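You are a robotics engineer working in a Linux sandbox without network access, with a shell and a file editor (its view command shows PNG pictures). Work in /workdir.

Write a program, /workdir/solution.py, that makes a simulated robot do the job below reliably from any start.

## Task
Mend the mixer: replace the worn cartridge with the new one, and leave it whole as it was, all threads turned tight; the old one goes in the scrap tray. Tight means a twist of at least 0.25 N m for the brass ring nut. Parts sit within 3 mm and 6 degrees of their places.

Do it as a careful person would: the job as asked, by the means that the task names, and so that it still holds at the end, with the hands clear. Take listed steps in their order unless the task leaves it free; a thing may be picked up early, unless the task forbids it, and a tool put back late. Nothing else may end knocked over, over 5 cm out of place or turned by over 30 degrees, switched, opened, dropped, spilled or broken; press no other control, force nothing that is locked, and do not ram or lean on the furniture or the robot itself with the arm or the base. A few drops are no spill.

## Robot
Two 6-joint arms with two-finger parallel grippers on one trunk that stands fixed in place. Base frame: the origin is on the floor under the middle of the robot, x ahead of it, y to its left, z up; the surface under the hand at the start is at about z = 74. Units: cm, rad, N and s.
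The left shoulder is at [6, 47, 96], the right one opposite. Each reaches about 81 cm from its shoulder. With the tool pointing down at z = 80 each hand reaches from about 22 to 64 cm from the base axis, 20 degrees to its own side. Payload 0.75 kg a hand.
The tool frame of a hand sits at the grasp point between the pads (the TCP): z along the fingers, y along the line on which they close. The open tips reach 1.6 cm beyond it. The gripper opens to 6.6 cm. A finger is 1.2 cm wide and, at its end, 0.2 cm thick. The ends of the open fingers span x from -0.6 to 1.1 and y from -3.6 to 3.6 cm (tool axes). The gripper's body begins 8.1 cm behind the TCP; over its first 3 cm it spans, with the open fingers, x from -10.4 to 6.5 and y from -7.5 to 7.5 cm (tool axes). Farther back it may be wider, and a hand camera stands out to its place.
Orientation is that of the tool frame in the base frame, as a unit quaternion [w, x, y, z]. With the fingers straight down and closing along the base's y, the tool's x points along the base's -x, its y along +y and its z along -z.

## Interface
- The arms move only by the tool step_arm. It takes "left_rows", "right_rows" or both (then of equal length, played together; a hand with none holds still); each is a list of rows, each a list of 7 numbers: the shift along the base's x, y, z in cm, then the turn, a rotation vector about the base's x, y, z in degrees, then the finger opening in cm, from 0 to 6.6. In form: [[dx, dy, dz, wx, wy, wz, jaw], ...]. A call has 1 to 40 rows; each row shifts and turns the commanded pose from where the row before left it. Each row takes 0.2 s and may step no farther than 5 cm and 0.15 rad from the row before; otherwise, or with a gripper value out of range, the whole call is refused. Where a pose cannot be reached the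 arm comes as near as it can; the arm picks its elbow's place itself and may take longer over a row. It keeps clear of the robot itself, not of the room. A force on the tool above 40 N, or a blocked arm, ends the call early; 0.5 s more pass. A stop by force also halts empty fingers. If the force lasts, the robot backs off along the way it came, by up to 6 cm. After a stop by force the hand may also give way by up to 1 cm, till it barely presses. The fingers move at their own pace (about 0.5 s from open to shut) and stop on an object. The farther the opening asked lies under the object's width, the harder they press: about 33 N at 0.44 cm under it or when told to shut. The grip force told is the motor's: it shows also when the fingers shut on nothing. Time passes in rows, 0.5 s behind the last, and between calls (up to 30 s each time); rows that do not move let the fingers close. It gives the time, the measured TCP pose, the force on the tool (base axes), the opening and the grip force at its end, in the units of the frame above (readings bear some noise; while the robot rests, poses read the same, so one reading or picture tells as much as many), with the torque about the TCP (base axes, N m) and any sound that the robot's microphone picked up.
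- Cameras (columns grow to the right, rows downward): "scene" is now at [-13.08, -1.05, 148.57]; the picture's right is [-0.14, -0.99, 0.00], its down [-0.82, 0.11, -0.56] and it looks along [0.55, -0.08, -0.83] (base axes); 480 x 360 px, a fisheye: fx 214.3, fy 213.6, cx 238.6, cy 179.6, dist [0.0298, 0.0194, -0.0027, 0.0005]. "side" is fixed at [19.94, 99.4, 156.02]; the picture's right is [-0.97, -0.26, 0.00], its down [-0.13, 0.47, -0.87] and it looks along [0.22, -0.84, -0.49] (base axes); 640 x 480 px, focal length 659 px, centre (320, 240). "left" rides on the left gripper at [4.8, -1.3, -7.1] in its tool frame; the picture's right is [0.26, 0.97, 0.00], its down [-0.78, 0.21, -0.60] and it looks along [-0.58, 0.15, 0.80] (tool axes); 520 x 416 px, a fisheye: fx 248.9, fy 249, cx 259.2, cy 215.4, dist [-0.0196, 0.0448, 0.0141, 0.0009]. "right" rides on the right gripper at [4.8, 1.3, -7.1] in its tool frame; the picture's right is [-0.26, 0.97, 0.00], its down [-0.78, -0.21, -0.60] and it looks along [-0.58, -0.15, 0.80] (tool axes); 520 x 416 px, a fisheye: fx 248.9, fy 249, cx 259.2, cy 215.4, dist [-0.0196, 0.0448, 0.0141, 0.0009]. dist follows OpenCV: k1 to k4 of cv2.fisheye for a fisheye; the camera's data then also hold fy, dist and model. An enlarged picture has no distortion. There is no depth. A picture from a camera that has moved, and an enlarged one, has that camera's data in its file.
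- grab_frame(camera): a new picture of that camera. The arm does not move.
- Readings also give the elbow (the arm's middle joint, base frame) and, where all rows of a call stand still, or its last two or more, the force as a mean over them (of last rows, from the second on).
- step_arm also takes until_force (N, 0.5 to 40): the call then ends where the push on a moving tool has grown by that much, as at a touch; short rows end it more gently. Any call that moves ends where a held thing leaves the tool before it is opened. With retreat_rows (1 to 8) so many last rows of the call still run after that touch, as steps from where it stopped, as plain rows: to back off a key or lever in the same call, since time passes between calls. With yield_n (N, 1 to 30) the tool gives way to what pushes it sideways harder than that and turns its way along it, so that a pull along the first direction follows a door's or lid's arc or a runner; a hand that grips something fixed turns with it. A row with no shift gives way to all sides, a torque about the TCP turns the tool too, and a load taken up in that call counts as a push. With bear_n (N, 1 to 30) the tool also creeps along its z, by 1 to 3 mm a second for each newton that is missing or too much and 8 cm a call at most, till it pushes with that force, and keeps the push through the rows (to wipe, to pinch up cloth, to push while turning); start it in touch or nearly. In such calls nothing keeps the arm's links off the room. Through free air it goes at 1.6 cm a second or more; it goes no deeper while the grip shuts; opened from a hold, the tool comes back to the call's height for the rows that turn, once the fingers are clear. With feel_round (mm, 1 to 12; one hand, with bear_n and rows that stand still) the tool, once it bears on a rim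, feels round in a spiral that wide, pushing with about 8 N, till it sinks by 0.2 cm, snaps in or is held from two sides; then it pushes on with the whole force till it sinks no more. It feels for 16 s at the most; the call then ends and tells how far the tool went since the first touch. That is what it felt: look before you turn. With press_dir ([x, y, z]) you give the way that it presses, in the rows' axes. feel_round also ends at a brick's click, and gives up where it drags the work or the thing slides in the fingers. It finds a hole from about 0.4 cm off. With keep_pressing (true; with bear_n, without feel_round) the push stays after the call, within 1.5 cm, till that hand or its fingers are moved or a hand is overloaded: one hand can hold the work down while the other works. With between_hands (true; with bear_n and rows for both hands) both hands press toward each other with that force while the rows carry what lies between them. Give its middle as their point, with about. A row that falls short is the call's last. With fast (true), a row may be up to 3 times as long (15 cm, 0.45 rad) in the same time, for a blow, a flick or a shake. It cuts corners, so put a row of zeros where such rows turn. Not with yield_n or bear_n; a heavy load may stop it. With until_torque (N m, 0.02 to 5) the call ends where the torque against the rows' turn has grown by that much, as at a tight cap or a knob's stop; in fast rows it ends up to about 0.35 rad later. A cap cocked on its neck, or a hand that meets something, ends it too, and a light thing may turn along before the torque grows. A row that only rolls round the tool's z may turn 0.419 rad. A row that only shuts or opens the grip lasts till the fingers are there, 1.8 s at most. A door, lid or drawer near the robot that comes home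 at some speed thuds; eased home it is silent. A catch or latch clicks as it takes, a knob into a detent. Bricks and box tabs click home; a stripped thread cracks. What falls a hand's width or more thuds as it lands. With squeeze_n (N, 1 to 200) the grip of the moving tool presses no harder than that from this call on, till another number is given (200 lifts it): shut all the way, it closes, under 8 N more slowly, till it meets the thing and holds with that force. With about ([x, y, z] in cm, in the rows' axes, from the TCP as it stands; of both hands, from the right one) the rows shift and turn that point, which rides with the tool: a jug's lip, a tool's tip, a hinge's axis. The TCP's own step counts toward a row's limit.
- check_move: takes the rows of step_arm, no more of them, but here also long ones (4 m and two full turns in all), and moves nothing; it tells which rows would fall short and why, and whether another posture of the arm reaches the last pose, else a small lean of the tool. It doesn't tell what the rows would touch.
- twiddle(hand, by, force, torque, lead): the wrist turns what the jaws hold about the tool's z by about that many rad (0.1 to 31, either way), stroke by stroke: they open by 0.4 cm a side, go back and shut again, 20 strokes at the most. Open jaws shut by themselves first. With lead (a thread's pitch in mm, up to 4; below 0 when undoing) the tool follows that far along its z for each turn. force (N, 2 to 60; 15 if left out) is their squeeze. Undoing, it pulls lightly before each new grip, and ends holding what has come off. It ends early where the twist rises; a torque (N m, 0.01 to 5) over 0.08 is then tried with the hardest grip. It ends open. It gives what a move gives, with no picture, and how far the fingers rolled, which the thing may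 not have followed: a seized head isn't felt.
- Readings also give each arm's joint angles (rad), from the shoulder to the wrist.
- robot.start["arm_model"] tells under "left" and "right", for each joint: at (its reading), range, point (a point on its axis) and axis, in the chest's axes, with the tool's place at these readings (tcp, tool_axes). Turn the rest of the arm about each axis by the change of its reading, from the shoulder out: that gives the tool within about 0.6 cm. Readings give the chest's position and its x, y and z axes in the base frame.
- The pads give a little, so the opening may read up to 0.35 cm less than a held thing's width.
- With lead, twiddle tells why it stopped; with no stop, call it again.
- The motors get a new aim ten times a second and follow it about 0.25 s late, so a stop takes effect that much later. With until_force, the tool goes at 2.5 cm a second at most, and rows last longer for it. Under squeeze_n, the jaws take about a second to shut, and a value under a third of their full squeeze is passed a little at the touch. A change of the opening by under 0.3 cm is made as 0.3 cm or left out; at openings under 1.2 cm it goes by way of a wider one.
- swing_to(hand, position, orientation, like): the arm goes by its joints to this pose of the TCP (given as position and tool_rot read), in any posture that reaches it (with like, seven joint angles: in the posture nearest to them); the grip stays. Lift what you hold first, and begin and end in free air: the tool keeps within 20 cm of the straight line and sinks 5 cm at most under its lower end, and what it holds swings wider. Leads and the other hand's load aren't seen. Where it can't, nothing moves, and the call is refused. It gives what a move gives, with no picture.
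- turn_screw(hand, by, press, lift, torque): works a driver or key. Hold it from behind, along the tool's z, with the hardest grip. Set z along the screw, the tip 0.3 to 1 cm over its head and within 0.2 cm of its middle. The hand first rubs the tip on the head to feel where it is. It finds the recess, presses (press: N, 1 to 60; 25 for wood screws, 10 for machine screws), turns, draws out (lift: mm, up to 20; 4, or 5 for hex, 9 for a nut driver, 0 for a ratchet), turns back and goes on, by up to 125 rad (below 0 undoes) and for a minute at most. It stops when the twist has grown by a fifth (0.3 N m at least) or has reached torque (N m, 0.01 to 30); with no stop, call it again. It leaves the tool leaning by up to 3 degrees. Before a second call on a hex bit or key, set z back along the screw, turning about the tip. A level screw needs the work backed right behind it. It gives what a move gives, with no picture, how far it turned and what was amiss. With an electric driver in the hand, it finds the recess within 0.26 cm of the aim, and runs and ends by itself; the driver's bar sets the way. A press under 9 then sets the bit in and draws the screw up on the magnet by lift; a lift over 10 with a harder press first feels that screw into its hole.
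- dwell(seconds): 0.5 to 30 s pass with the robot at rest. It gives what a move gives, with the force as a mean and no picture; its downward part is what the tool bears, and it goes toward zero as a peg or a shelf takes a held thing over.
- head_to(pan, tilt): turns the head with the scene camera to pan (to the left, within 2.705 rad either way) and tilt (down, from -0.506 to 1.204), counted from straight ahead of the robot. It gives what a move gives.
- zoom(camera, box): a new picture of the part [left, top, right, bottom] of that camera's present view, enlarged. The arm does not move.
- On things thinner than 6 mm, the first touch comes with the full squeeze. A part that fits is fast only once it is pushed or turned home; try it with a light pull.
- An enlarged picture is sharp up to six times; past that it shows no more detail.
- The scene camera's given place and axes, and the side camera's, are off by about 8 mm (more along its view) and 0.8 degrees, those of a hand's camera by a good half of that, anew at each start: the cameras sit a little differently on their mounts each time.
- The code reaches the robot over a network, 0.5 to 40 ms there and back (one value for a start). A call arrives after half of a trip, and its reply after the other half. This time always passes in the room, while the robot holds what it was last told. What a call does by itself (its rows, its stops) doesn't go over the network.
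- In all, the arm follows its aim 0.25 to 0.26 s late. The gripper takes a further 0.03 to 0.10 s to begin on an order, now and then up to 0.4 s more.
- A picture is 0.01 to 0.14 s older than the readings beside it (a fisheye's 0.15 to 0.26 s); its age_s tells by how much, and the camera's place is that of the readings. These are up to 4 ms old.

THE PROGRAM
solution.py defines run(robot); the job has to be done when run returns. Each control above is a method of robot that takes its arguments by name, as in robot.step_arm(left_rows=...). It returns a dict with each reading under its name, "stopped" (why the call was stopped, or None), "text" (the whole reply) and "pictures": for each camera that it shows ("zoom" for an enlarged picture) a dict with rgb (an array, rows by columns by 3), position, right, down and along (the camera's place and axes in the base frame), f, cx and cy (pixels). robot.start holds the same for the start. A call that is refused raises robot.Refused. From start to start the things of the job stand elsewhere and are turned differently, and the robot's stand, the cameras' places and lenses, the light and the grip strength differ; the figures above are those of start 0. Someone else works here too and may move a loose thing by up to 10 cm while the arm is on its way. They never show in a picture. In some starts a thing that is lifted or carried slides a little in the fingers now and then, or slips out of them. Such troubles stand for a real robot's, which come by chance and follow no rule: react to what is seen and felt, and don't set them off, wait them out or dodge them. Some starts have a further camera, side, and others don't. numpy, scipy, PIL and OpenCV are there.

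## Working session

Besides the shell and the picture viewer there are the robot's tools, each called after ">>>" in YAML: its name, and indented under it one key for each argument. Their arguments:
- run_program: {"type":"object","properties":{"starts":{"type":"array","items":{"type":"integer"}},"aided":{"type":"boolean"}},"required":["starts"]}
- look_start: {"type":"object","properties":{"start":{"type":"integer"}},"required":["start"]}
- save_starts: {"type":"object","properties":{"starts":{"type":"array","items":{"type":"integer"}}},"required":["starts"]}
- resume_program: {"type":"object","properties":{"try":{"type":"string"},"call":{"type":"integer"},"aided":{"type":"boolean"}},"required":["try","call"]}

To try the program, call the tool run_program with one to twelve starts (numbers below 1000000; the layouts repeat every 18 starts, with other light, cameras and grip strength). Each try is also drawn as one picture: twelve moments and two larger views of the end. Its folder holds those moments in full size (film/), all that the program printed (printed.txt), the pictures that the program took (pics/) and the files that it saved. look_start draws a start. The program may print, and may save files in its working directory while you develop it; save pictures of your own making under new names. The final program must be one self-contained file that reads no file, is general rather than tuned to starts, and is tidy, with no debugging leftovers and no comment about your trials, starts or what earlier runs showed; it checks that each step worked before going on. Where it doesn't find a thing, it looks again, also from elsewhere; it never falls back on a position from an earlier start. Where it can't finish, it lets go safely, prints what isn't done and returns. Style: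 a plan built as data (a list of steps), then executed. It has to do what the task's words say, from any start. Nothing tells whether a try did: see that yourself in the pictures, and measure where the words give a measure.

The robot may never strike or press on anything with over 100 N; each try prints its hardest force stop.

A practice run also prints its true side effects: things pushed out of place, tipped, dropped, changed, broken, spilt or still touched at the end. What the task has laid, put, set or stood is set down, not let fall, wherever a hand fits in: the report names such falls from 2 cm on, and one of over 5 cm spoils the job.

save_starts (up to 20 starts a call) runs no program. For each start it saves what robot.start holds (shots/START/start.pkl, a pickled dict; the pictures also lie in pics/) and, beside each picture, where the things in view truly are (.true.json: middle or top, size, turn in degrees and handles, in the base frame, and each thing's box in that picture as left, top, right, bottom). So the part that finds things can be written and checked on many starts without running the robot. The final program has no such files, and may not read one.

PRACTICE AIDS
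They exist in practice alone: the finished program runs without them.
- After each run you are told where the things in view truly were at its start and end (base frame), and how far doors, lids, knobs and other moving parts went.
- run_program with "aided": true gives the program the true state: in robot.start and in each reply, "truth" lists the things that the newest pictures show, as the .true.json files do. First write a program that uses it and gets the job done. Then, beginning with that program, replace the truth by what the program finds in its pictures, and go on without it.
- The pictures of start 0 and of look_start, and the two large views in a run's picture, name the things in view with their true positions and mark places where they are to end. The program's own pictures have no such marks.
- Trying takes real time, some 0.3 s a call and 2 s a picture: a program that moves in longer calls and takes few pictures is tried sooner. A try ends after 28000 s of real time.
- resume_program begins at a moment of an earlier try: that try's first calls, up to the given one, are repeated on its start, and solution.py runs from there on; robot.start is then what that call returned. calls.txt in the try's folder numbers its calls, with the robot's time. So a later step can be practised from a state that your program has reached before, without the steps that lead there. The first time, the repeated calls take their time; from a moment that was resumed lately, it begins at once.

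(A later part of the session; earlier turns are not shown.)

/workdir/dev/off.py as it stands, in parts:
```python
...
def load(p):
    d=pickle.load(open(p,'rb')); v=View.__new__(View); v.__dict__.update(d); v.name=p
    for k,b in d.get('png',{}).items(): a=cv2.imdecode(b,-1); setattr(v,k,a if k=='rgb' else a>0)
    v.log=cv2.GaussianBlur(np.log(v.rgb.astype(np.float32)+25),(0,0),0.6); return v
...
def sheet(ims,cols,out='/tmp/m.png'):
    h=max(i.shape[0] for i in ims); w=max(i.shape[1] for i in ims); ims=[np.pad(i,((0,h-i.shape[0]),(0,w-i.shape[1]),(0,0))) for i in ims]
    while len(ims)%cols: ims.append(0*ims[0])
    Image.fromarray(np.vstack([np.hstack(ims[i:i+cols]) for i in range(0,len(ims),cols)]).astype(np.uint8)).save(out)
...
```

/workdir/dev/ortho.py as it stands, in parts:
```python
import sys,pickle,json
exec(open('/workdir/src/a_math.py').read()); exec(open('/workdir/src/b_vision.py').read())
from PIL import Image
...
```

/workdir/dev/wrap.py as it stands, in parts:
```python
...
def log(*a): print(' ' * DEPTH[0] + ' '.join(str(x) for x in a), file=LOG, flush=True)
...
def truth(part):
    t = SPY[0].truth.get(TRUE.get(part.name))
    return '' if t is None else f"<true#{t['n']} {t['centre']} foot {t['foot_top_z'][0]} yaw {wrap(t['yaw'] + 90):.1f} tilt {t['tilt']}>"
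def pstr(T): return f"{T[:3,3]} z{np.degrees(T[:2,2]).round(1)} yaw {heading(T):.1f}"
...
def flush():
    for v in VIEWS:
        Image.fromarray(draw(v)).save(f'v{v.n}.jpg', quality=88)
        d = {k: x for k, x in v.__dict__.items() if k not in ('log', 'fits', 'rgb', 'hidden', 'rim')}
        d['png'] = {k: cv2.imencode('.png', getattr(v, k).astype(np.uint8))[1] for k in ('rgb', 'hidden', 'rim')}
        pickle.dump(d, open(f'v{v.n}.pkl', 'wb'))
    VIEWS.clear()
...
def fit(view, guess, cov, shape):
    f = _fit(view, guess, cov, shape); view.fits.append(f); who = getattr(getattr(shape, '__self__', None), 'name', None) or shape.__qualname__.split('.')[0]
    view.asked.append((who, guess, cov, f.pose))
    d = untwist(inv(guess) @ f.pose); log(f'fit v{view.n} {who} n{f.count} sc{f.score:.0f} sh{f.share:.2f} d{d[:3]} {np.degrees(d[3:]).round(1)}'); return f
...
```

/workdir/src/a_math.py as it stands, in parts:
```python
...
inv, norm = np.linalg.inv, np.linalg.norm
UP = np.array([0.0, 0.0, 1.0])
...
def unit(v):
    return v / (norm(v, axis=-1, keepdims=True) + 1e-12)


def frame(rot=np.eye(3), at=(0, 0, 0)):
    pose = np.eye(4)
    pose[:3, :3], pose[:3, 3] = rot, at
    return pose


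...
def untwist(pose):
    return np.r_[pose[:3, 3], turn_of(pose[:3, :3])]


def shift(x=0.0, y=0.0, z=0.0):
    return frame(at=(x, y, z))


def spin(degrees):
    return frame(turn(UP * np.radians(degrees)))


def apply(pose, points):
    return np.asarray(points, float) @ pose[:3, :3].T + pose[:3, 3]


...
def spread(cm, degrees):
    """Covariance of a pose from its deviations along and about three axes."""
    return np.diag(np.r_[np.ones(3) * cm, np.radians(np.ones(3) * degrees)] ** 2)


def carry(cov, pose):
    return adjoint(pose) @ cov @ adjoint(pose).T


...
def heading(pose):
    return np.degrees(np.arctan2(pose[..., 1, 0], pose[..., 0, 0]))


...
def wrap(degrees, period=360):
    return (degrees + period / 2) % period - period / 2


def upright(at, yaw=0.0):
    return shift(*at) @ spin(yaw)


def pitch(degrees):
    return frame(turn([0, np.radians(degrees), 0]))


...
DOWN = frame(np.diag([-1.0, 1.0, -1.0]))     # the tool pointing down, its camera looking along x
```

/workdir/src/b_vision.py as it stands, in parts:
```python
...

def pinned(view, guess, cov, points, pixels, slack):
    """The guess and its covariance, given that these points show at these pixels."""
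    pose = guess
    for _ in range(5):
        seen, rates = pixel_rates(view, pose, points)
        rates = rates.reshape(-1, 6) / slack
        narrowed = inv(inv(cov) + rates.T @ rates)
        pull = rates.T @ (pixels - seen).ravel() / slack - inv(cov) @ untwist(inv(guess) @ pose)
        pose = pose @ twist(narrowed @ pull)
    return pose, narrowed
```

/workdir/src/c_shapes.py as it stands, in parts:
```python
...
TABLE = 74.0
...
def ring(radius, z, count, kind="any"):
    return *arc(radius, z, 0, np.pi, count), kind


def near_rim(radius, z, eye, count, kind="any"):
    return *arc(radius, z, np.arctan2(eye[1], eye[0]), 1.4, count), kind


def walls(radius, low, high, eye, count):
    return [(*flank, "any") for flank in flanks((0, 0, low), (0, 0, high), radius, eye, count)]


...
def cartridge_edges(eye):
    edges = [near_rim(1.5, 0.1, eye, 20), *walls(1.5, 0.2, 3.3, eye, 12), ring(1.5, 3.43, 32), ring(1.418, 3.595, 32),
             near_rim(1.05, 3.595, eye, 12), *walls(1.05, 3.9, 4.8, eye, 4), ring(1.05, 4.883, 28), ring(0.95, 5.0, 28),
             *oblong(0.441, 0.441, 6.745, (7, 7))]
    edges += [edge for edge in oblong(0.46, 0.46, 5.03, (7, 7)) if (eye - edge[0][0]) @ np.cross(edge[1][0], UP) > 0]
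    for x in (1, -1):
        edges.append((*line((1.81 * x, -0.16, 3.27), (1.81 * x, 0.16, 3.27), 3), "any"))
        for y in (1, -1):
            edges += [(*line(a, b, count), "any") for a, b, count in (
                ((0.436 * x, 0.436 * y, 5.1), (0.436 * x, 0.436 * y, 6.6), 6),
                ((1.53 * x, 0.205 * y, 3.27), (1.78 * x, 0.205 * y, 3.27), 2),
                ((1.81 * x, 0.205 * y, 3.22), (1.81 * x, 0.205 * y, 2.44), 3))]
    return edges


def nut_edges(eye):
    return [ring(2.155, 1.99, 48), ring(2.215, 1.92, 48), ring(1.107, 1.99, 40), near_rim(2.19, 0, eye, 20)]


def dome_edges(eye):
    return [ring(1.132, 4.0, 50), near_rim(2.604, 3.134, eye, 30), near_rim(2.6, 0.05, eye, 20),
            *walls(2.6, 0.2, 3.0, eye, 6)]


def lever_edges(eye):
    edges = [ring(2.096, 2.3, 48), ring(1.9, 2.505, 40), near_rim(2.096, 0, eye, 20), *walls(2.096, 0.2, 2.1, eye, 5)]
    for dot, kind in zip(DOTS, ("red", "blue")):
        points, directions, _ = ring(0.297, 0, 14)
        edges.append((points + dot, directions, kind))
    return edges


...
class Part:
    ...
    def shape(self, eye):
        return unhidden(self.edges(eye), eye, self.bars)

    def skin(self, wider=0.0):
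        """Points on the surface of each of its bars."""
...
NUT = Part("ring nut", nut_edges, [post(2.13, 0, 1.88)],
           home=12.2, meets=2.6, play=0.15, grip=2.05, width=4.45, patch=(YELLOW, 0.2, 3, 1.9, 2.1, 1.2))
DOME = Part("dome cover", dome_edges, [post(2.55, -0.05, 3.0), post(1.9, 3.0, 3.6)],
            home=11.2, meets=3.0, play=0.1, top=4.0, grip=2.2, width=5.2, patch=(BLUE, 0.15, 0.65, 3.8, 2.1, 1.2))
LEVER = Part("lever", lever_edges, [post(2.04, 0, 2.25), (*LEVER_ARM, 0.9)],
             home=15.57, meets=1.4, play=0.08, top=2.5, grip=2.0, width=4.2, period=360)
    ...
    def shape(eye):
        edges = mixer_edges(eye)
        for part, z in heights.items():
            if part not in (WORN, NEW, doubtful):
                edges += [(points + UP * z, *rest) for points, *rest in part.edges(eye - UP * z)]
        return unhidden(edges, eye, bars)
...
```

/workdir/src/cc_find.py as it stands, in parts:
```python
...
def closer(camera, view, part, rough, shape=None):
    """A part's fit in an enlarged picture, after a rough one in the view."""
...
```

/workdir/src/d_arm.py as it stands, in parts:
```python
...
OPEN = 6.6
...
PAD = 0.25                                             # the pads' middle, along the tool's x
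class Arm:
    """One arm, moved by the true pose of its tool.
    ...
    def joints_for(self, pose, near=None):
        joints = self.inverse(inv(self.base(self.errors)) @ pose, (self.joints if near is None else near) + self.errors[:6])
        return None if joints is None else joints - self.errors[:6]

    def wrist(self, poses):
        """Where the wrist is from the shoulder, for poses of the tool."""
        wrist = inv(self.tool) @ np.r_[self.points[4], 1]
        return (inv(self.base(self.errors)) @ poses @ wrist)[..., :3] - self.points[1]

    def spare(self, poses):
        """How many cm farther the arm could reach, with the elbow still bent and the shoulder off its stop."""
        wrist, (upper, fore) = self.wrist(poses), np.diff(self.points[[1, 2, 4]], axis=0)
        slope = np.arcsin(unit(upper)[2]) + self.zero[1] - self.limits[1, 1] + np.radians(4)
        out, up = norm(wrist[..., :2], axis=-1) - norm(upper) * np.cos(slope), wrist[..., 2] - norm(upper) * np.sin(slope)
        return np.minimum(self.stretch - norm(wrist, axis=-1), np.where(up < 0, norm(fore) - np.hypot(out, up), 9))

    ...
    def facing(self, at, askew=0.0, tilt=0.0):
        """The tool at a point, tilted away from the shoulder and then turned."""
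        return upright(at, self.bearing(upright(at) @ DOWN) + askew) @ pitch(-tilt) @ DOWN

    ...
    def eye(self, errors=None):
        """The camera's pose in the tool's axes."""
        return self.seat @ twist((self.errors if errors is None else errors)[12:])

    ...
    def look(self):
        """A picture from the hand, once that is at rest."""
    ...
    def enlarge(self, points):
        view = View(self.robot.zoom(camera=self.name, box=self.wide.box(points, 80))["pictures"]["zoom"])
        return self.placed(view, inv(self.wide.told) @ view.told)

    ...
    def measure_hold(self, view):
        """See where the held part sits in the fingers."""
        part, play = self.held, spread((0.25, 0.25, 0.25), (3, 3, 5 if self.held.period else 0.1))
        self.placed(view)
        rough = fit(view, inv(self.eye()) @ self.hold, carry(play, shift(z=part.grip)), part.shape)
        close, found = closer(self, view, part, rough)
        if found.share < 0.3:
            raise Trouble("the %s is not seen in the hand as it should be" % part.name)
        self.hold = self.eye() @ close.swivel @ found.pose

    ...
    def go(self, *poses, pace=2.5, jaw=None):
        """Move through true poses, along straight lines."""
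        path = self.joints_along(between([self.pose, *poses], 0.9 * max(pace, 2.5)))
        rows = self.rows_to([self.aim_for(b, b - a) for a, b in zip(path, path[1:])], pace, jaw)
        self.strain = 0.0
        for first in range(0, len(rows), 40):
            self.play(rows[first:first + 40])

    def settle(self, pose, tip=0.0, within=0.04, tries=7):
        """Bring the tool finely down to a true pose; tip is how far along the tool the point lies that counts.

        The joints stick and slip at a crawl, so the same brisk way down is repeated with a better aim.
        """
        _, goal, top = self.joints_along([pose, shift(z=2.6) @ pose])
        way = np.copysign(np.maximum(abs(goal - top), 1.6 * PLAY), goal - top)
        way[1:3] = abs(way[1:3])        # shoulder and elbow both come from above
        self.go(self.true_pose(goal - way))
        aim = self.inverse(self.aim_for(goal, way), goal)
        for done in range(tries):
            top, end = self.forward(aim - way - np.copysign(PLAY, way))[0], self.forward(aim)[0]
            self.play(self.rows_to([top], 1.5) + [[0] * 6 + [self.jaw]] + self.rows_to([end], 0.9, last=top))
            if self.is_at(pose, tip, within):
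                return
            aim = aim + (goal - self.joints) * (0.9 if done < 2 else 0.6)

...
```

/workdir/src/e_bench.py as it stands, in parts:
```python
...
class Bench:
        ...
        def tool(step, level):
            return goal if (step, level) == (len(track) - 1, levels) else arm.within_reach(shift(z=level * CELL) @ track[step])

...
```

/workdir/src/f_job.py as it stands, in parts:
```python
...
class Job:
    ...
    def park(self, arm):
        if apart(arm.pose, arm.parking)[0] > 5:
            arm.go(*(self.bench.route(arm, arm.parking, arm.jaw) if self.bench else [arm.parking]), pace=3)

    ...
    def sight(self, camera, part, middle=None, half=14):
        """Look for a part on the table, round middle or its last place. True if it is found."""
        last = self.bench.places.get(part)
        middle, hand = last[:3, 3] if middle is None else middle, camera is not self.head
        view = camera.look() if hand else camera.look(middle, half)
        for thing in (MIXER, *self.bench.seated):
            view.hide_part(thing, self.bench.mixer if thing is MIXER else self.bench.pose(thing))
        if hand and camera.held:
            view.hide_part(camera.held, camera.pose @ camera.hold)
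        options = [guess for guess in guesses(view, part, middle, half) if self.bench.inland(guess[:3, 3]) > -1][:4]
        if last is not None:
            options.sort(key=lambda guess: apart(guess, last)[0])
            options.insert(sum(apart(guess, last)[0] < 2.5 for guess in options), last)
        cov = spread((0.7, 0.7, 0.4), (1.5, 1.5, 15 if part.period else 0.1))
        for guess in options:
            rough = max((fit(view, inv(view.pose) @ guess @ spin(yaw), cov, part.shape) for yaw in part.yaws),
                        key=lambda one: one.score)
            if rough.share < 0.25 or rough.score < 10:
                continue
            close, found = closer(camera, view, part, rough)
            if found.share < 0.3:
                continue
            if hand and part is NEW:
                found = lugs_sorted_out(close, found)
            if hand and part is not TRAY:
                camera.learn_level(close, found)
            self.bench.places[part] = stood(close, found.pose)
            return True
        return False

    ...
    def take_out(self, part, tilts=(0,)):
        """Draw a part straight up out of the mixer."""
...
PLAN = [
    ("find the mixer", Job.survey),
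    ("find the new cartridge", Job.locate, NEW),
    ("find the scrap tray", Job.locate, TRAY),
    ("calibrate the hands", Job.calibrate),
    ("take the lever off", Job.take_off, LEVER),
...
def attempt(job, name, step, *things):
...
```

View /tmp/m.png

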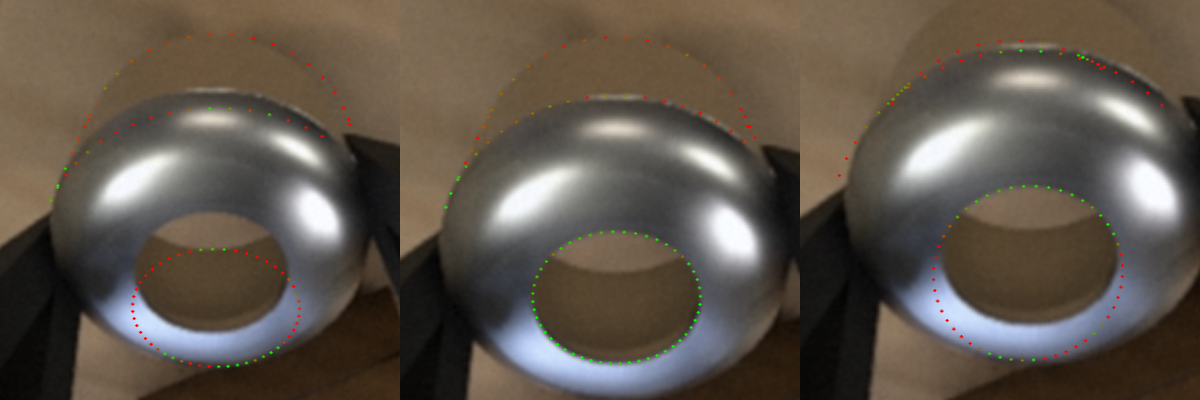

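```bash
cd /workdir; cat dev/dry.py | head -70; cat > /tmp/t.py <<'E'
exec(open('dev/off.py').read())
class R: pass
r=R(); r.start=pickle.load(open('shots/0/start.pkl','rb'))
for n in ('right','left'):
    a=Arm(r,n); print(n,np.degrees(a.limits).round(0).tolist(),np.degrees(a.zero).round(0),np.degrees(a.joints).round(0)); print(a.points.round(1).tolist(),a.axes.round(2).tolist(),a.tool[:3,3])
E
python3 /tmp/t.py
```

```text
exec(open('/workdir/dev/off.py').read())
LAY={0:((42,-17),(54.9,-2.7),(35.1,-5.5)),1:((37,-7),(39.6,12.3),(44.2,25.9)),2:((42,-7),(37.5,15.6),(51.9,14.5)),3:((47,-12),(39.1,6.5),(55.6,17.9)),4:((42,-12),(33.8,0),(48.1,7.8)),5:((37,-7),(32,11.2),(45.5,16.5)),6:((47,-22),(56.8,-3.6),(45.5,9.1)),7:((42,-17),(28.6,-12.2),(33.5,-1.4)),8:((42,-12),(52,5.7),(39.8,26.1)),9:((47,-17),(47.6,-2.9),(51.5,9.3)),10:((42,-7),(30.4,-2.9),(33.8,15.6)),11:((37,-12),(27.2,.8),(38.4,26.7)),12:((42,-22),(50,-7),(35.3,11.3)),13:((42,-12),(34.7,1.6),(32.7,18.7)),14:((42,-22),(35.8,-7.9),(34.2,3.1)),15:((47,-17),(47.9,7.1),(51.9,19.5)),16:((47,-17),(52.3,-4.3),(52.3,10.7)),17:((42,-12),(29,-8.5),(43.9,7.4))}
class R: Refused=KeyError
class DArm(Arm):
    def go(s,*poses,pace=0,jaw=None):
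        p=np.array(s.joints_along(between([s.pose,*poses],2.5))); s.joints=p[-1]; s.jaw=jaw or s.jaw; J.q3=min(J.q3,np.degrees(p[:,2].min())); (np.degrees(p[:,2].min())<24) and J.out.append(f"<q3 {np.degrees(p[:,2]).round()} {poses[-1][:3,3]}>")
        if (p<s.limits[:,0]+.05).any() or (p>s.limits[:,1]-.05).any(): J.out.append('L%s'%np.degrees(p[((p<s.limits[:,0]+.05)|(p>s.limits[:,1]-.05)).any(1)][-1]).round())
    def settle(s,pose,*a,**k): s.go(pose)
    def lower(s,cm): s.go(shift(z=-cm)@s.pose); s.snapped=s.held is DOME or s.held is None
    def grip(s,jaw):
        s.gap=s.jaw=jaw
        if jaw>0: s.held=None
    def shut_on(s,p): s.gap=p.width
    def look(s): return True
    def measure_hold(s,v): pass
class DJob(Job):
    def sight(s,*a): return True
    def sight_mixer(s,*a): return True
    def unscrew(s): pass
    def screw_home(s): pass
    def press_on(s,p): s.main.snapped=False; s.main.push=0; Job.press_on(s,p)
    def check_seat(s,p): pass
    def travel(s,arm,goal,jaw=OPEN):
        st=arm.pose; r=s.bench.route(arm,goal,jaw); s.room=min(s.room,s.bench.room(between([st,*r],1),hand_boxes(arm.gap if arm.held else jaw,arm.held,arm.hold),s.bench.obstacles()).min())
        if arm.held: s.top=max(s.top,max((p@arm.hold)[2,3] for p in r)-74)
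        Job.travel(s,arm,goal,jaw)
    def set_down(s,arm,pose):
        p=arm.held; t=pose@inv(arm.hold); s.out.append(f'{arm.name[0]}:{p.name[:4]}({pose[0,3]:.0f},{pose[1,3]:.0f}) t{lean(t@DOWN):.0f} r{s.bench.room([t],hand_boxes(opening(p),p,arm.hold),s.bench.obstacles(p),0)[0]:.1f}')
        s.marks.append((p,pose,t,arm.name)); Job.set_down(s,arm,pose)
    def take(s,arm,part,tilts=(0,)):
        Job.take(s,arm,part,tilts)
        if part not in s.bench.seated:
            r=s.bench.room([arm.pose],hand_boxes(opening(part)),s.bench.obstacles(part),0)[0]
            if r<2: s.out.append(f'(take {part.name[:4]} r{r:.1f})')
BD=pickle.load(open('/workdir/dev/borders.pkl','rb')); import os; ONLY=[int(a) for a in os.environ.get('ONLY','').split()]
ims=[]; rng=np.random.default_rng(int(sys.argv[1]) if len(sys.argv)>1 else 0); move=float(sys.argv[2]) if len(sys.argv)>2 else 0
for d in SC:
    k=int(d.split('start')[-1])%18; m,c,t=LAY[k]; t0=time.time()
    if ONLY and k not in ONLY: continue
    r=R(); r.start=pickle.load(open(f'/workdir/shots/{k}/start.pkl','rb'))
    J=DJob.__new__(DJob); J.robot=r; J.arms=[DArm(r,n) for n in('right','left')]; J.bench=None; J.arms[0].push=J.arms[1].push=0; J.out=[]; J.marks=[]; J.q3=99; J.room=9; J.top=0; J.main=J.arms[0]
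    for a in J.arms: J.park(a)
    v=load(d+'/all.pkl'); at=np.array([*m,74.])
    front,*sides,lf=[None if b is None else shift(*at)@b for b in BD[k]]
    B=J.bench=Bench(upright(at,-35),[e for e in(front,*sides,lf) if e is not None],lf)
    B.places[NEW]=upright((*c,74),rng.uniform(0,180)); B.places[TRAY]=upright((*t,74),v.truth.get('scrap tray',{'yaw':0})['yaw'])
    if move:
        p=[NEW,TRAY][rng.integers(2)]
        for _ in range(200):
            a=rng.uniform(0,6.3); q=shift(move*np.cos(a),move*np.sin(a))@B.places[p]; rad=2.5 if p is NEW else 7
            if B.inland(q[:3,3])>rad and norm(B.obstacles(p)[:,:2]-q[:2,3],axis=1).min()>rad: B.places[p]=q; break
        J.out.append(f'[{p.name[:4]}->{q[0,3]:.0f},{q[1,3]:.0f}]')
    new0=B.places[NEW]; ob=B.obstacles()
    try:
        for name,f,*a in PLAN[4:]: getattr(J,f.__name__)(*a)
    except Trouble as e: J.out.append(f'FAIL {name}: {e}')
    print(k,f'{time.time()-t0:.0f}s q3 {J.q3:.0f} room {J.room:.1f} top {J.top:.0f}',' '.join(J.out),flush=True)
    im=np.full((260,330,3),255,np.uint8); P=lambda p:(int(165-4*(p[1]+3)),int(260-4*(p[0]-12)))
    for b in B.borders: cv2.line(im,P(apply(b,(0,-80,0))),P(apply(b,(0,80,0))),(0,0,0),1)
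    for p in ob: cv2.circle(im,P(p),1,(120,120,120),-1)
    for p,pose,tl,n in J.marks:
        for q in apply(pose,np.vstack(p.skin())): cv2.circle(im,P(q),1,{LEVER:(0,0,0),DOME:(0,160,160),NUT:(220,170,0),NEW:(0,0,255),WORN:(200,0,200)}[p],-1)
        cv2.line(im,P(apply(tl,(0,-4,0))),P(apply(tl,(0,4,0))),(0,200,0) if n=='right' else (255,0,0),1)
    cv2.putText(im,str(k),(5,20),0,.6,(0,0,0)); ims.append(im)
sheet(ims,5)
right [[-175.0, 175.0], [-104.0, 70.0], [2.0, 178.0], [-175.0, 175.0], [-105.0, 126.0], [-175.0, 175.0]] [39. -1. 84. -0. 98. 38.] [39. -1. 84.  0. 98. 38.]
[[6.0, -47.0, 91.2], [6.0, -47.0, 96.0], [10.4, -43.6, 126.1], [25.9, -31.2, 128.5], [33.6, -25.0, 129.7], [33.5, -25.1, 119.3]] [[0.0, 0.0, 1.0], [-0.62, 0.78, 0.0], [-0.62, 0.78, 0.0], [0.78, 0.62, 0.12], [-0.62, 0.78, -0.0], [-0.01, -0.01, -1.0]] [ 33.42 -25.16 109.77]
left [[-175.0, 175.0], [-104.0, 70.0], [2.0, 178.0], [-175.0, 175.0], [-105.0, 126.0], [-175.0, 175.0]] [ 63.  30.  46.   0. 104.  62.] [ 63.  30.  46.   0. 104.  62.]
[[6.0, 47.0, 91.2], [6.0, 47.0, 96.0], [15.4, 28.9, 118.8], [24.3, 11.7, 123.5], [28.8, 3.0, 125.8], [28.7, 3.2, 115.3]] [[0.0, 0.0, -1.0], [0.89, 0.46, 0.0], [0.89, 0.46, 0.0], [-0.45, 0.86, -0.23], [0.89, 0.46, -0.0], [0.01, -0.01, 1.0]] [ 28.64   3.31 105.8 ]
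```

```bash
cd /workdir; for d in runs/040_*; do echo "${d:14}: $(grep -h 'row\|drop' $d/printed.txt | tr -s ' ' | tr '\n' ';' | cut -c1-400)"; done; python3 - <<'E'
exec(open('dev/off.py').read())
v=load('runs/040_start126/v83.pkl'); print(v.truth['mixer lever'])
import os
print(sorted(int(f[1:-4]) for f in os.listdir('runs/040_start126') if f.startswith('v') and f.endswith('pkl'))[:60])
E
```

```text
126: lever row 9 from [-2.8 -1.9 18.7] to [10. 14.5 1.3] tilt 173;dome row 14 from [-2.8 -2. 17.7] to [ 0. 0. 13.3] tilt 0;ring row 16 from [-2.7 -1.8 18.6] to [ 0. 0. 13.6] tilt 0;worn row 19 from [-14.7 3.6 6.5] to [-13.6 5.5 1.9] tilt 90;
128: lever row 11 from [-1. -3.9 19.4] to [ 53.7 -36.8 -72.7] tilt 173;dome row 8 from [ 0.2 0.8 14.3] to [ 0. 0. 13.3] tilt 0;ring row 16 from [ 0.3 1.1 18.5] to [ 0. 0. 13.6] tilt 0;worn row 18 from [-7.4 -2.2 9.1] to [-34.2 -0.4 -67.9] tilt 90;
129: lever row 7 from [-0.6 -0.1 18.2] to [ 3.1 -0.1 17.5] tilt 0;dome row 12 from [-0.5 -0. 16.2] to [ 0. 0. 13.3] tilt 0;ring row 8 from [-0.5 -0.1 15.7] to [ 0. 0. 13.6] tilt 0;worn row 12 from [-0.4 -0.1 14.7] to [ 0. 0. 13.6] tilt 0;
132: lever row 7 from [-1.6 -0. 18.4] to [ 3.2 -0.1 17.5] tilt 0;dome row 18 from [-1.7 -0. 18.7] to [ 0. 0. 13.3] tilt 0;ring row 20 from [-7.6 4. 15.8] to [-141.1 164.7 -71.7] tilt 90;worn row 19 from [-9.4 4.3 10.1] to [-10.4 2.1 1.5] tilt 90;
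134: lever row 14 from [ -3.5 -10.5 13.6] to [ 140.5 -160.3 -72.4] tilt 90;dome row 19 from [-2.5 -5.5 18.2] to [ 0. 0. 13.3] tilt 0;
135: lever row 15 from [-0.9 -9.4 12.8] to [ 1.1 -63.2 -72.7] tilt 173;dome row 16 from [ 1.3 0.3 18.5] to [ 0. 0. 13.3] tilt 0;ring row 20 from [-7.2 2.8 13. ] to [-8.2 2.3 1. ] tilt 0;worn row 12 from [ 1.3 0.2 14.9] to [ 0. 0. 14.2] tilt 0;
137: lever row 21 from [ -2.1 -10.8 9. ] to [ 23.5 -25.8 -72.1] tilt 0;dome row 10 from [-0.8 0.1 15.9] to [ 0.1 -0.1 13.7] tilt 6;ring row 16 from [-0.8 0.1 18.7] to [ 0. 0. 13.6] tilt 0;worn row 15 from [-5.5 3.3 14.6] to [ 53.9 -91.6 -72.5] tilt 90;
138: lever row 11 from [-0.9 -4.9 19.2] to [-26.8 -80.1 -72.4] tilt 90;dome row 14 from [ 0.3 -0.3 17.7] to [-0.5 -0.5 15.4] tilt 20;Traceback (most recent call last):
  File "<stdin>", line 2, in <module>
  File "<string>", line 6, in load
FileNotFoundError: [Errno 2] No such file or directory: 'runs/040_start126/v83.pkl'
```

```bash
cd /workdir; sed -i 's#^sheet(ims,5)#sheet(ims,5,os.environ.get("OUT","/tmp/m.png"))#' dev/dry.py; cat > dev/dry2.sh <<'E'
#!/bin/bash
# dry2.sh [seed] [move]: all 18 layouts on two CPUs -> /tmp/m.png
cd /workdir; export OMP_NUM_THREADS=1 OPENBLAS_NUM_THREADS=1
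ONLY="0 1 2 3 4 5 6 7 8" OUT=/tmp/a.png python3 dev/dry.py "$@" > /tmp/a.txt 2>&1 &
ONLY="9 10 11 12 13 14 15 16 17" OUT=/tmp/b.png python3 dev/dry.py "$@" > /tmp/b.txt 2>&1; wait
cat /tmp/a.txt /tmp/b.txt
python3 -c "
from PIL import Image; import numpy as np
Image.fromarray(np.vstack([np.array(Image.open(f'/tmp/{k}.png')) for k in 'ab'])).save('/tmp/m.png')"
E
chmod +x dev/dry2.sh; time dev/dry2.sh | cut -c1-220
```

```text
0 18s q3 39 room 1.1 top 21 r:leve(29,-29) t0 r2.6 r:dome(35,6) t15 r3.0 r:ring(29,-18) t0 r1.9 r:worn(35,-6) t0 r1.6 r:new (28,4) t28 r2.2 (take ring r1.8)
1 25s q3 54 room 0.9 top 19 r:leve(27,-20) t0 r1.8 r:dome(30,3) t0 r2.2 r:ring(36,-20) t15 r1.3 r:worn(25,-3) t0 r2.8 l:worn(44,26) t0 r1.6 l:new (25,-3) t0 r2.5 (take ring r1.3) (take dome r2.0) (take leve r1.8)
2 21s q3 39 room 1.6 top 19 r:leve(29,-19) t0 r2.6 r:dome(33,2) t0 r2.6 r:ring(29,-8) t0 r1.8 r:worn(28,7) t0 r2.5 l:worn(52,14) t0 r2.0 l:new (28,7) t0 r2.6 (take ring r1.9)
3 22s q3 41 room 1.5 top 19 r:leve(34,-24) t0 r2.6 r:dome(40,-2) t0 r2.2 r:ring(34,-12) t0 r2.5 r:worn(33,2) t0 r2.4 l:worn(56,18) t0 r1.7 l:new (34,3) t0 r3.1 (take dome r2.0)
4 17s q3 40 room 0.8 top 19 r:leve(29,-24) t0 r2.6 r:dome(30,-9) t0 r1.9 r:ring(30,-18) t15 r0.8 r:worn(30,5) t0 r2.5 l:worn(48,8) t0 r2.0 (take ring r0.9)
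5 23s q3 50 room 0.9 top 19 r:leve(27,-20) t0 r1.8 r:dome(28,4) t0 r2.3 r:ring(36,-20) t15 r1.3 r:worn(25,-3) t0 r2.8 l:worn(46,16) t0 r2.2 l:new (25,-3) t0 r2.3 (take ring r1.3) (take leve r1.8)
6 27s q3 16 room 1.6 top 19 <q3 [ 16.  41.  53.  62.  69.  76.  82.  87.  91.  96. 100. 103. 106. 109. 111. 113. 115. 116. 117.] [ 27.  44. 106.]> r:leve(34,-34) t0 r2.6 r:dome(40,-12) t0 r2.2 r:ring(41,-4) t0 r2.4 r:wor
7 9s q3 30 room 1.0 top 21 r:leve(29,-29) t0 r2.6 r:dome(44,1) t15 r2.3 r:ring(29,-21) t15 r0.9 r:worn(34,-1) t0 r1.6 (take ring r1.0) (take dome r1.2)
8 22s q3 48 room 1.7 top 19 r:leve(29,-24) t0 r2.6 r:dome(35,-2) t0 r2.2 r:ring(29,-12) t0 r2.5 r:worn(30,4) t0 r2.3 l:worn(40,26) t0 r1.7 l:new (30,4) t15 r2.4 (take dome r2.0)
9 22s q3 32 room 1.5 top 19 r:leve(34,-29) t0 r2.6 r:dome(38,-6) t0 r2.4 r:ring(34,-17) t0 r2.5 r:worn(35,1) t0 r2.4 l:worn(50,10) t0 r0.7 (take new  r1.9) r:new (39,1) t15 r2.3
10 19s q3 34 room 0.8 top 19 r:leve(29,-19) t0 r2.6 r:dome(34,4) t0 r1.0 r:ring(30,-13) t15 r0.8 r:worn(28,7) t0 r2.3 l:worn(34,16) t0 r1.9 (take ring r0.9) (take dome r1.9)
11 20s q3 32 room 1.5 top 19 r:leve(25,-25) t0 r2.3 r:dome(37,2) t0 r2.2 r:ring(25,-9) t0 r1.9 r:worn(30,6) t0 r2.9 l:worn(38,27) t0 r1.6
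12 24s q3 27 room 1.6 top 19 r:leve(30,-35) t0 r2.3 r:dome(35,-12) t0 r2.2 r:ring(40,-5) t0 r2.4 r:worn(34,-0) t0 r2.9 l:worn(35,11) t0 r1.7 (take dome r2.0)
13 19s q3 45 room 1.2 top 19 r:leve(29,-24) t0 r2.6 r:dome(30,-8) t0 r2.4 r:ring(29,-16) t15 r0.9 r:worn(29,5) t0 r2.3 l:worn(33,19) t0 r1.6 (take ring r1.0)
14 13s q3 41 room 1.5 top 19 r:leve(30,-34) t0 r1.9 r:dome(30,-14) t0 r2.4 r:ring(46,-7) t0 r2.4 r:worn(34,3) t0 r1.8 (take leve r1.9)
15 27s q3 38 room 1.5 top 19 r:leve(34,-29) t0 r2.6 r:dome(39,-5) t0 r2.2 r:ring(34,-17) t0 r2.5 r:worn(37,3) t0 r2.4 l:worn(52,20) t0 r1.7 l:new (35,3) t0 r3.6
16 25s q3 40 room 1.7 top 19 r:leve(34,-29) t0 r2.6 r:dome(40,-7) t0 r2.2 r:ring(34,-17) t0 r2.5 r:worn(38,0) t0 r2.4 l:worn(51,11) t0 r0.9 (take new  r1.7) r:new (38,0) t15 r2.2 (take dome r2.0)
17 15s q3 39 room 1.2 top 19 r:leve(29,-24) t0 r2.6 r:dome(33,0) t0 r2.4 r:ring(29,-16) t15 r0.9 r:worn(29,6) t0 r2.4 l:worn(44,7) t0 r1.8 (take ring r1.0)
real	3m6.515s
user	5m39.490s
sys	0m26.397s
```

View /tmp/m.png

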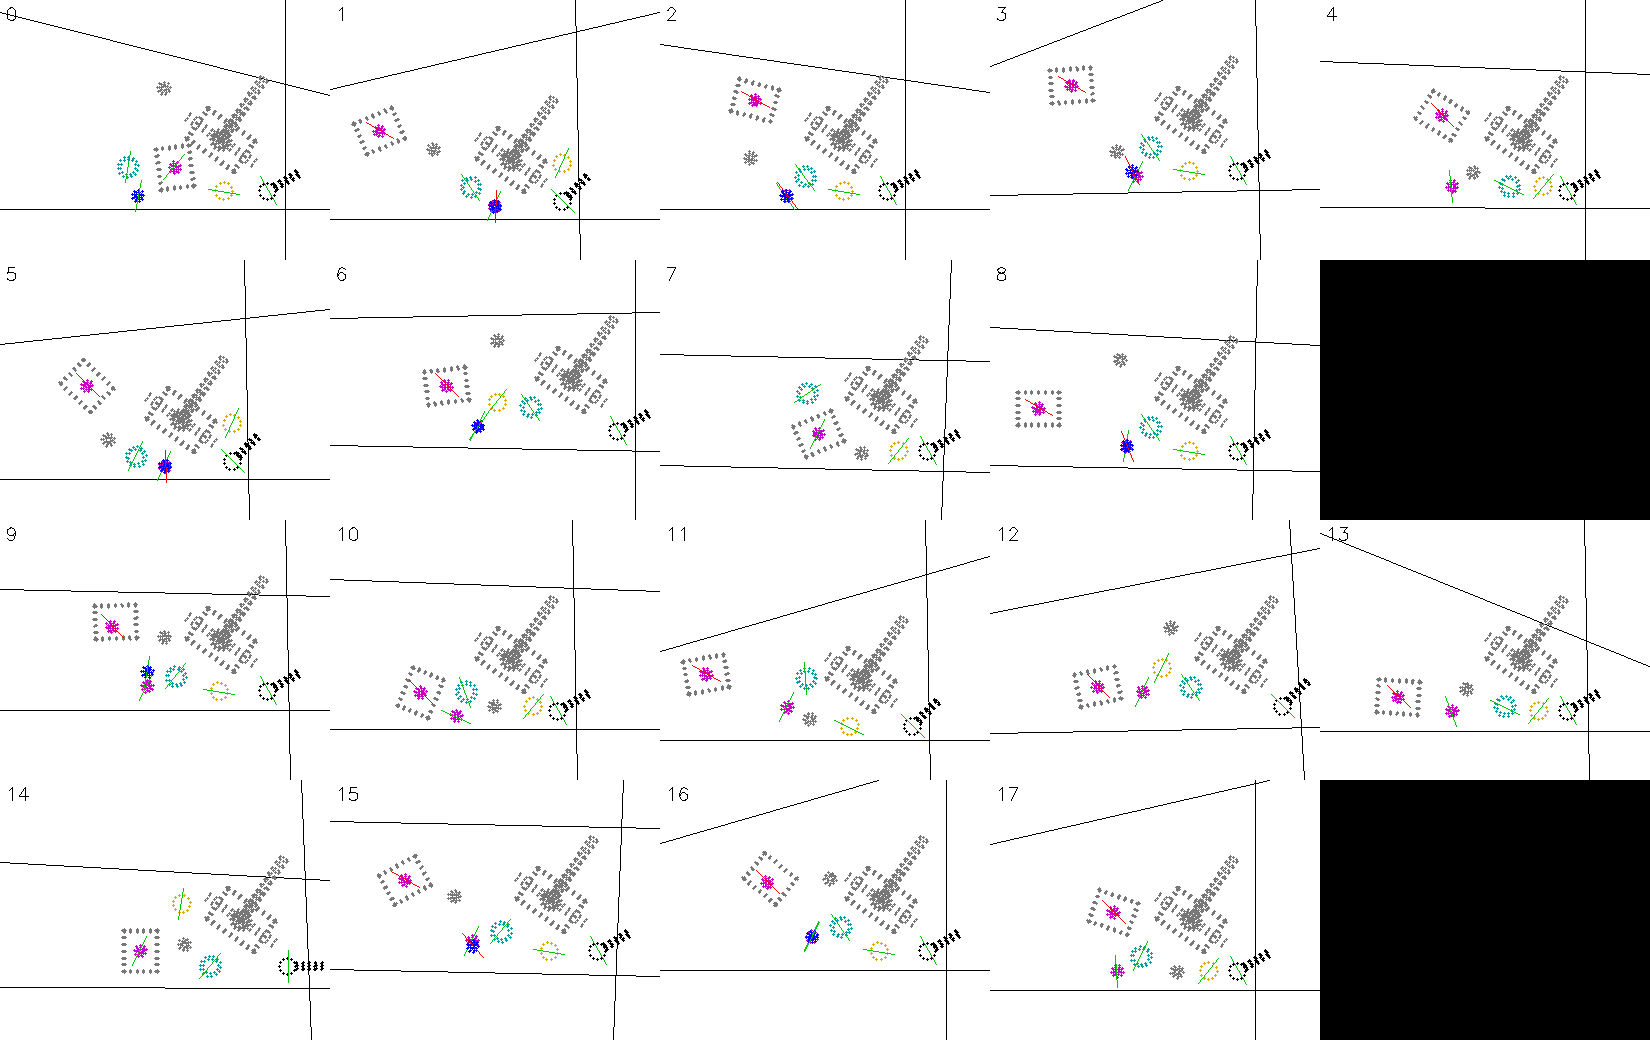

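```bash
cd /workdir; python3 - <<'E'
exec(open('dev/off.py').read())
import os
def ls(d,a,b): return [n for n in sorted(int(f[1:-4]) for f in os.listdir(d) if f.startswith('v') and f.endswith('pkl')) if a<=n<=b]
print(ls('runs/040_start126',70,90),ls('runs/040_start132',260,280))
ims=[]
for d,ns in (('runs/040_start126',ls('runs/040_start126',70,90)[-4:]),('runs/040_start132',ls('runs/040_start132',260,280)[-4:])):
    for n in ns:
        v=load(f'{d}/v{n}.pkl'); ims.append(cv2.resize(v.rgb,(400,400*v.rgb.shape[0]//v.rgb.shape[1])))
print(v.truth['worn cartridge'])
sheet(ims,4)
E
```

```text
[71, 72, 73, 74, 75, 79, 80, 84, 85, 89] [262, 263, 264, 265, 266, 271, 272, 276, 277]
{'name': 'worn cartridge', 'centre': [39.7, -14.3, 75.5], 'size': [3.0, 3.6, 6.8], 'yaw': -29.0, 'tilt': 90, 'foot_top_z': [73.2, 77.8], 'n': 277}
```

View /tmp/m.png

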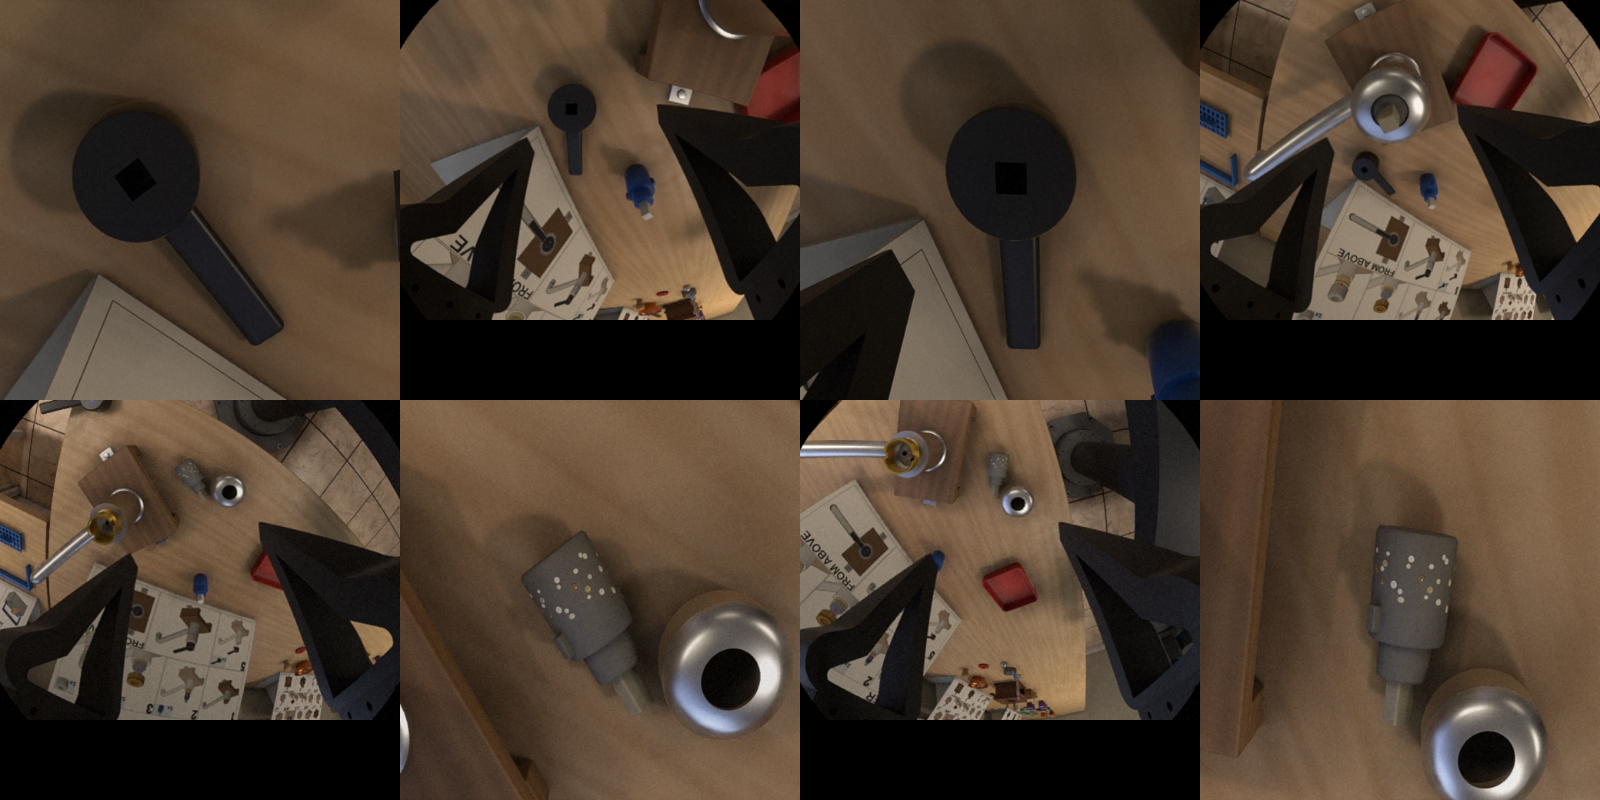

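```bash
cd /workdir; cp -r src /tmp/src_before_rescue; python3 - <<'E'
import re
def sub(f,a,b,n=1):
    s=open(f).read(); assert s.count(a)>=1,(f,a); assert n==0 or s.count(a)==n,(f,a,s.count(a)); open(f,'w').write(s.replace(a,b))
open('/workdir/dev/ed.py','w').write('''def sub(f,a,b,n=1):
    f='/workdir/'+f; s=open(f).read(); assert s.count(a)>=1,(f,a); assert n==0 or s.count(a)==n,(f,a,s.count(a)); open(f,'w').write(s.replace(a,b))
''')
sub('src/b_vision.py','''def pinned(''','''def best_fit(view, guesses, cov, shape):
    return max((fit(view, guess, cov, shape) for guess in guesses), key=lambda one: one.score)


def pinned(''')
sub('src/d_arm.py','''        rough = fit(view, inv(self.eye()) @ self.hold, carry(play, shift(z=part.grip)), part.shape)
''','''        slid = [inv(self.eye()) @ shift(z=cm) @ self.hold for cm in (0, 0.6, 1.2)]
        rough = best_fit(view, slid, carry(play, shift(z=part.grip)), part.shape)
''')
sub('src/f_job.py','''            rough = max((fit(view, inv(view.pose) @ guess @ spin(yaw), cov, part.shape) for yaw in part.yaws),
                        key=lambda one: one.score)
''','''            rough = best_fit(view, [inv(view.pose) @ guess @ spin(yaw) for yaw in part.yaws], cov, part.shape)
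''')
sub('src/d_arm.py','''    def wrist(self, poses):''','''    def posture(self, pose):
        """Joint angles for a pose however far off, with the wrist bent the usual way; None if there are none."""
        joints = self.joints_for(pose, self.zero)
        if joints is None:
            return None
        if wrap(joints[4], 2 * np.pi) < 0:
            joints[3:] = joints[3:] * [1, -1, 1] + [np.pi, 0, np.pi]
        return self.joints_for(pose, wrap(joints, 2 * np.pi))

    def effort(self, pose):
        """How near the wrist's joints are to their ends in a pose, from 0 to 1."""
        joints = self.posture(pose) if self.spare(pose) > 3 else None
        return np.inf if joints is None else (abs(np.degrees(joints[3:]) - [0, 70, 0]) / [170, 50, 170]).max()

    def wrist(self, poses):''')
sub('src/d_arm.py','''    def settle(self''','''    def swing(self, pose):
        """Move to a pose by the joints, high up in free air."""
        self.go(*map(self.true_pose, np.linspace(self.joints, self.posture(pose), 12)[1:]))

    def settle(self''')
sub('src/c_shapes.py','''def walls(''','''def foot_rim(radius, z, eye, count):
    return near_rim(radius, z, eye, count) if eye[2] > z else ring(radius, z, 2 * count)


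def walls(''')
sub('src/c_shapes.py','near_rim(1.5, 0.1, eye, 20)','foot_rim(1.5, 0.1, eye, 20)')
sub('src/c_shapes.py','near_rim(2.19, 0, eye, 20)','foot_rim(2.19, 0, eye, 20)')
sub('src/c_shapes.py','near_rim(2.6, 0.05, eye, 20)','foot_rim(2.6, 0.05, eye, 20)')
sub('src/c_shapes.py','near_rim(2.096, 0, eye, 20)','foot_rim(2.096, 0, eye, 20)')
E
cat > dev/h1.py <<'E'

MEETING = np.array([36, 0, 112.0])
def meeting(giver, taker, grip):
    own = inv(giver.hold)
    align = Rotation.align_vectors([[0, taker.side, 0]], [unit(own[:3, 2] - grip[:3, 2])])[0].as_matrix()
    poses = [shift(*MEETING) @ pitch(d) @ frame(align) for d in range(0, 360, 20)]
    eff = [max(giver.effort(p @ own), taker.effort(p @ grip)) for p in poses]
    log('effort', np.array(eff))
    return poses[int(np.argmin(eff))]
def pad(at, theta, phi=0): return shift(*at) @ spin(phi) @ pitch(-theta) @ DOWN @ shift(x=-PAD, z=-0.8)
def hand(job, giver, taker, grip, width, take=True):
    part = giver.held
    pose = meeting(giver, taker, grip)
    job.park(taker); job.park(giver)
    giver.swing(pose @ inv(giver.hold)); giver.look()
    log('giver', np.degrees(giver.joints), pstr(giver.pose @ giver.hold), truth(part))
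    taker.grip(min(width + 2.6, OPEN))
    pose = giver.pose @ giver.hold
    taker.swing(pose @ grip @ shift(z=-9))
    for back, cm, dg in ((5, 0.8, 4), (2.5, .4, 3), (2.5, .3, 2), (0, .3, 2)):
        view = taker.look()
        rough = fit(view, inv(view.pose) @ pose, spread(cm, dg), part.shape)
        close, found = closer(taker, view, part, rough)
        seen = close.pose @ found.pose
        log('taker', np.degrees(taker.joints), 'seen', pstr(seen), f'{found.share:.2f}', 'off', untwist(inv(pose) @ seen)[:3], 'tool in grip', untwist(inv(seen @ grip) @ taker.pose)[:3], truth(part))
        if found.share > 0.3: pose = seen
        if back or take: taker.go(pose @ grip @ shift(z=-back), pace=1)
    log('arrived', untwist(inv(pose @ grip) @ taker.pose)[:3])
    taker.look()
    if take:
        taker.grip(0); hold = inv(taker.pose) @ pose
        giver.grip(OPEN)
        print(part.name, 'gap', taker.gap)
    giver.go(giver.pose @ shift(z=-7), pace=1); giver.swing(giver.parking)
    if take:
        taker.held, taker.hold = replace(part, width=width), hold; taker.look()
    taker.swing(taker.parking)
    if take:
        v = taker.look(); taker.enlarge(apply(taker.pose @ hold, np.vstack(part.skin(.7)))); taker.held = part; part.width, w = width, part.width; return w
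def _run(robot):
    job = Job(robot)
    for step in PLAN[:4]: attempt(job, *step)
    R, L = job.arms
    for part, grip, width in ((LEVER, pad((4.2, 0, 2.2), 180), 1.4), (DOME, pad((0, 0, 1.6), 180, 90), 5.2), (NUT, pad((0, 0, 1.0), 110, 90), 4.4)):
        try:
            job.take_out(part)
            if part is not LEVER: grip = spin(heading(inv(R.hold) @ DOWN)) @ grip
            else: grip = grip
            w = hand(job, R, L, grip, width)
            at = np.array([job.bench.mixer[0, 3] - 3, 30 - 9 * len(job.bench.places) + 18 + 8, TABLE])
            tool = L.facing(at + 12 * UP); low = (apply(tool @ L.hold, np.vstack(part.skin()))[:, 2].min() - TABLE)
            L.go(shift(z=14) @ tool, shift(z=0.6 - low) @ tool); L.look(); L.grip(OPEN); part.width = w
            job.bench.places[part] = upright(at)
            for up, ask in ((5, 0), (12, 50), (5, -60), (18, 0)):
                L.go(L.facing(at + up * UP + 2 * UP, ask)); L.look(); L.enlarge(at + np.array([[7, 7, 0], [-7, -7, 0], [7, -7, 0], [-7, 7, 0]]) * (1 if part is LEVER else .5)); log(truth(part))
            L.go(L.parking); flush()
        except (Trouble, robot.Refused) as e:
            print(part.name, e); log(e); break
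E
./build.sh dev/wrap.py dev/h1.py
```

```text
(no output)
```

>>> run_program:
  starts: [143]
  aided: true

```text
start 143: the program ran to its end; ended at 543 s after 348 calls; force stops 0; side effects: none; picture: runs/041_start143/film.png
truly, at the start (base frame, cm): new cartridge middle [29.0, -8.5, 77.4], turned 59.0 degrees; dome cover middle [42.0, -12.0, 87.2], turned -125.0 degrees; mixer lever middle [44.6, -13.8, 91.4], turned -125.0 degrees; scrap tray top [43.9, 7.4, 74.4], turned 71.0 degrees; scrap tray middle [43.9, 7.4, 75.2], turned 71.0 degrees
truly, at the end (base frame, cm): new cartridge middle [29.0, -8.5, 77.4], turned 59.0 degrees; brass ring nut middle [39.1, 18.7, 75.0], turned -65.0 degrees; dome cover middle [35.5, 30.4, 76.0], turned 47.0 degrees; mixer lever middle [37.3, 38.1, 75.3], turned -102.0 degrees; worn cartridge middle [42.0, -12.0, 87.6], turned -125.0 degrees; scrap tray top [43.9, 7.4, 74.4], turned 71.0 degrees
lever gap 1.51
dome cover gap 4.78
ring nut gap 4.38
```

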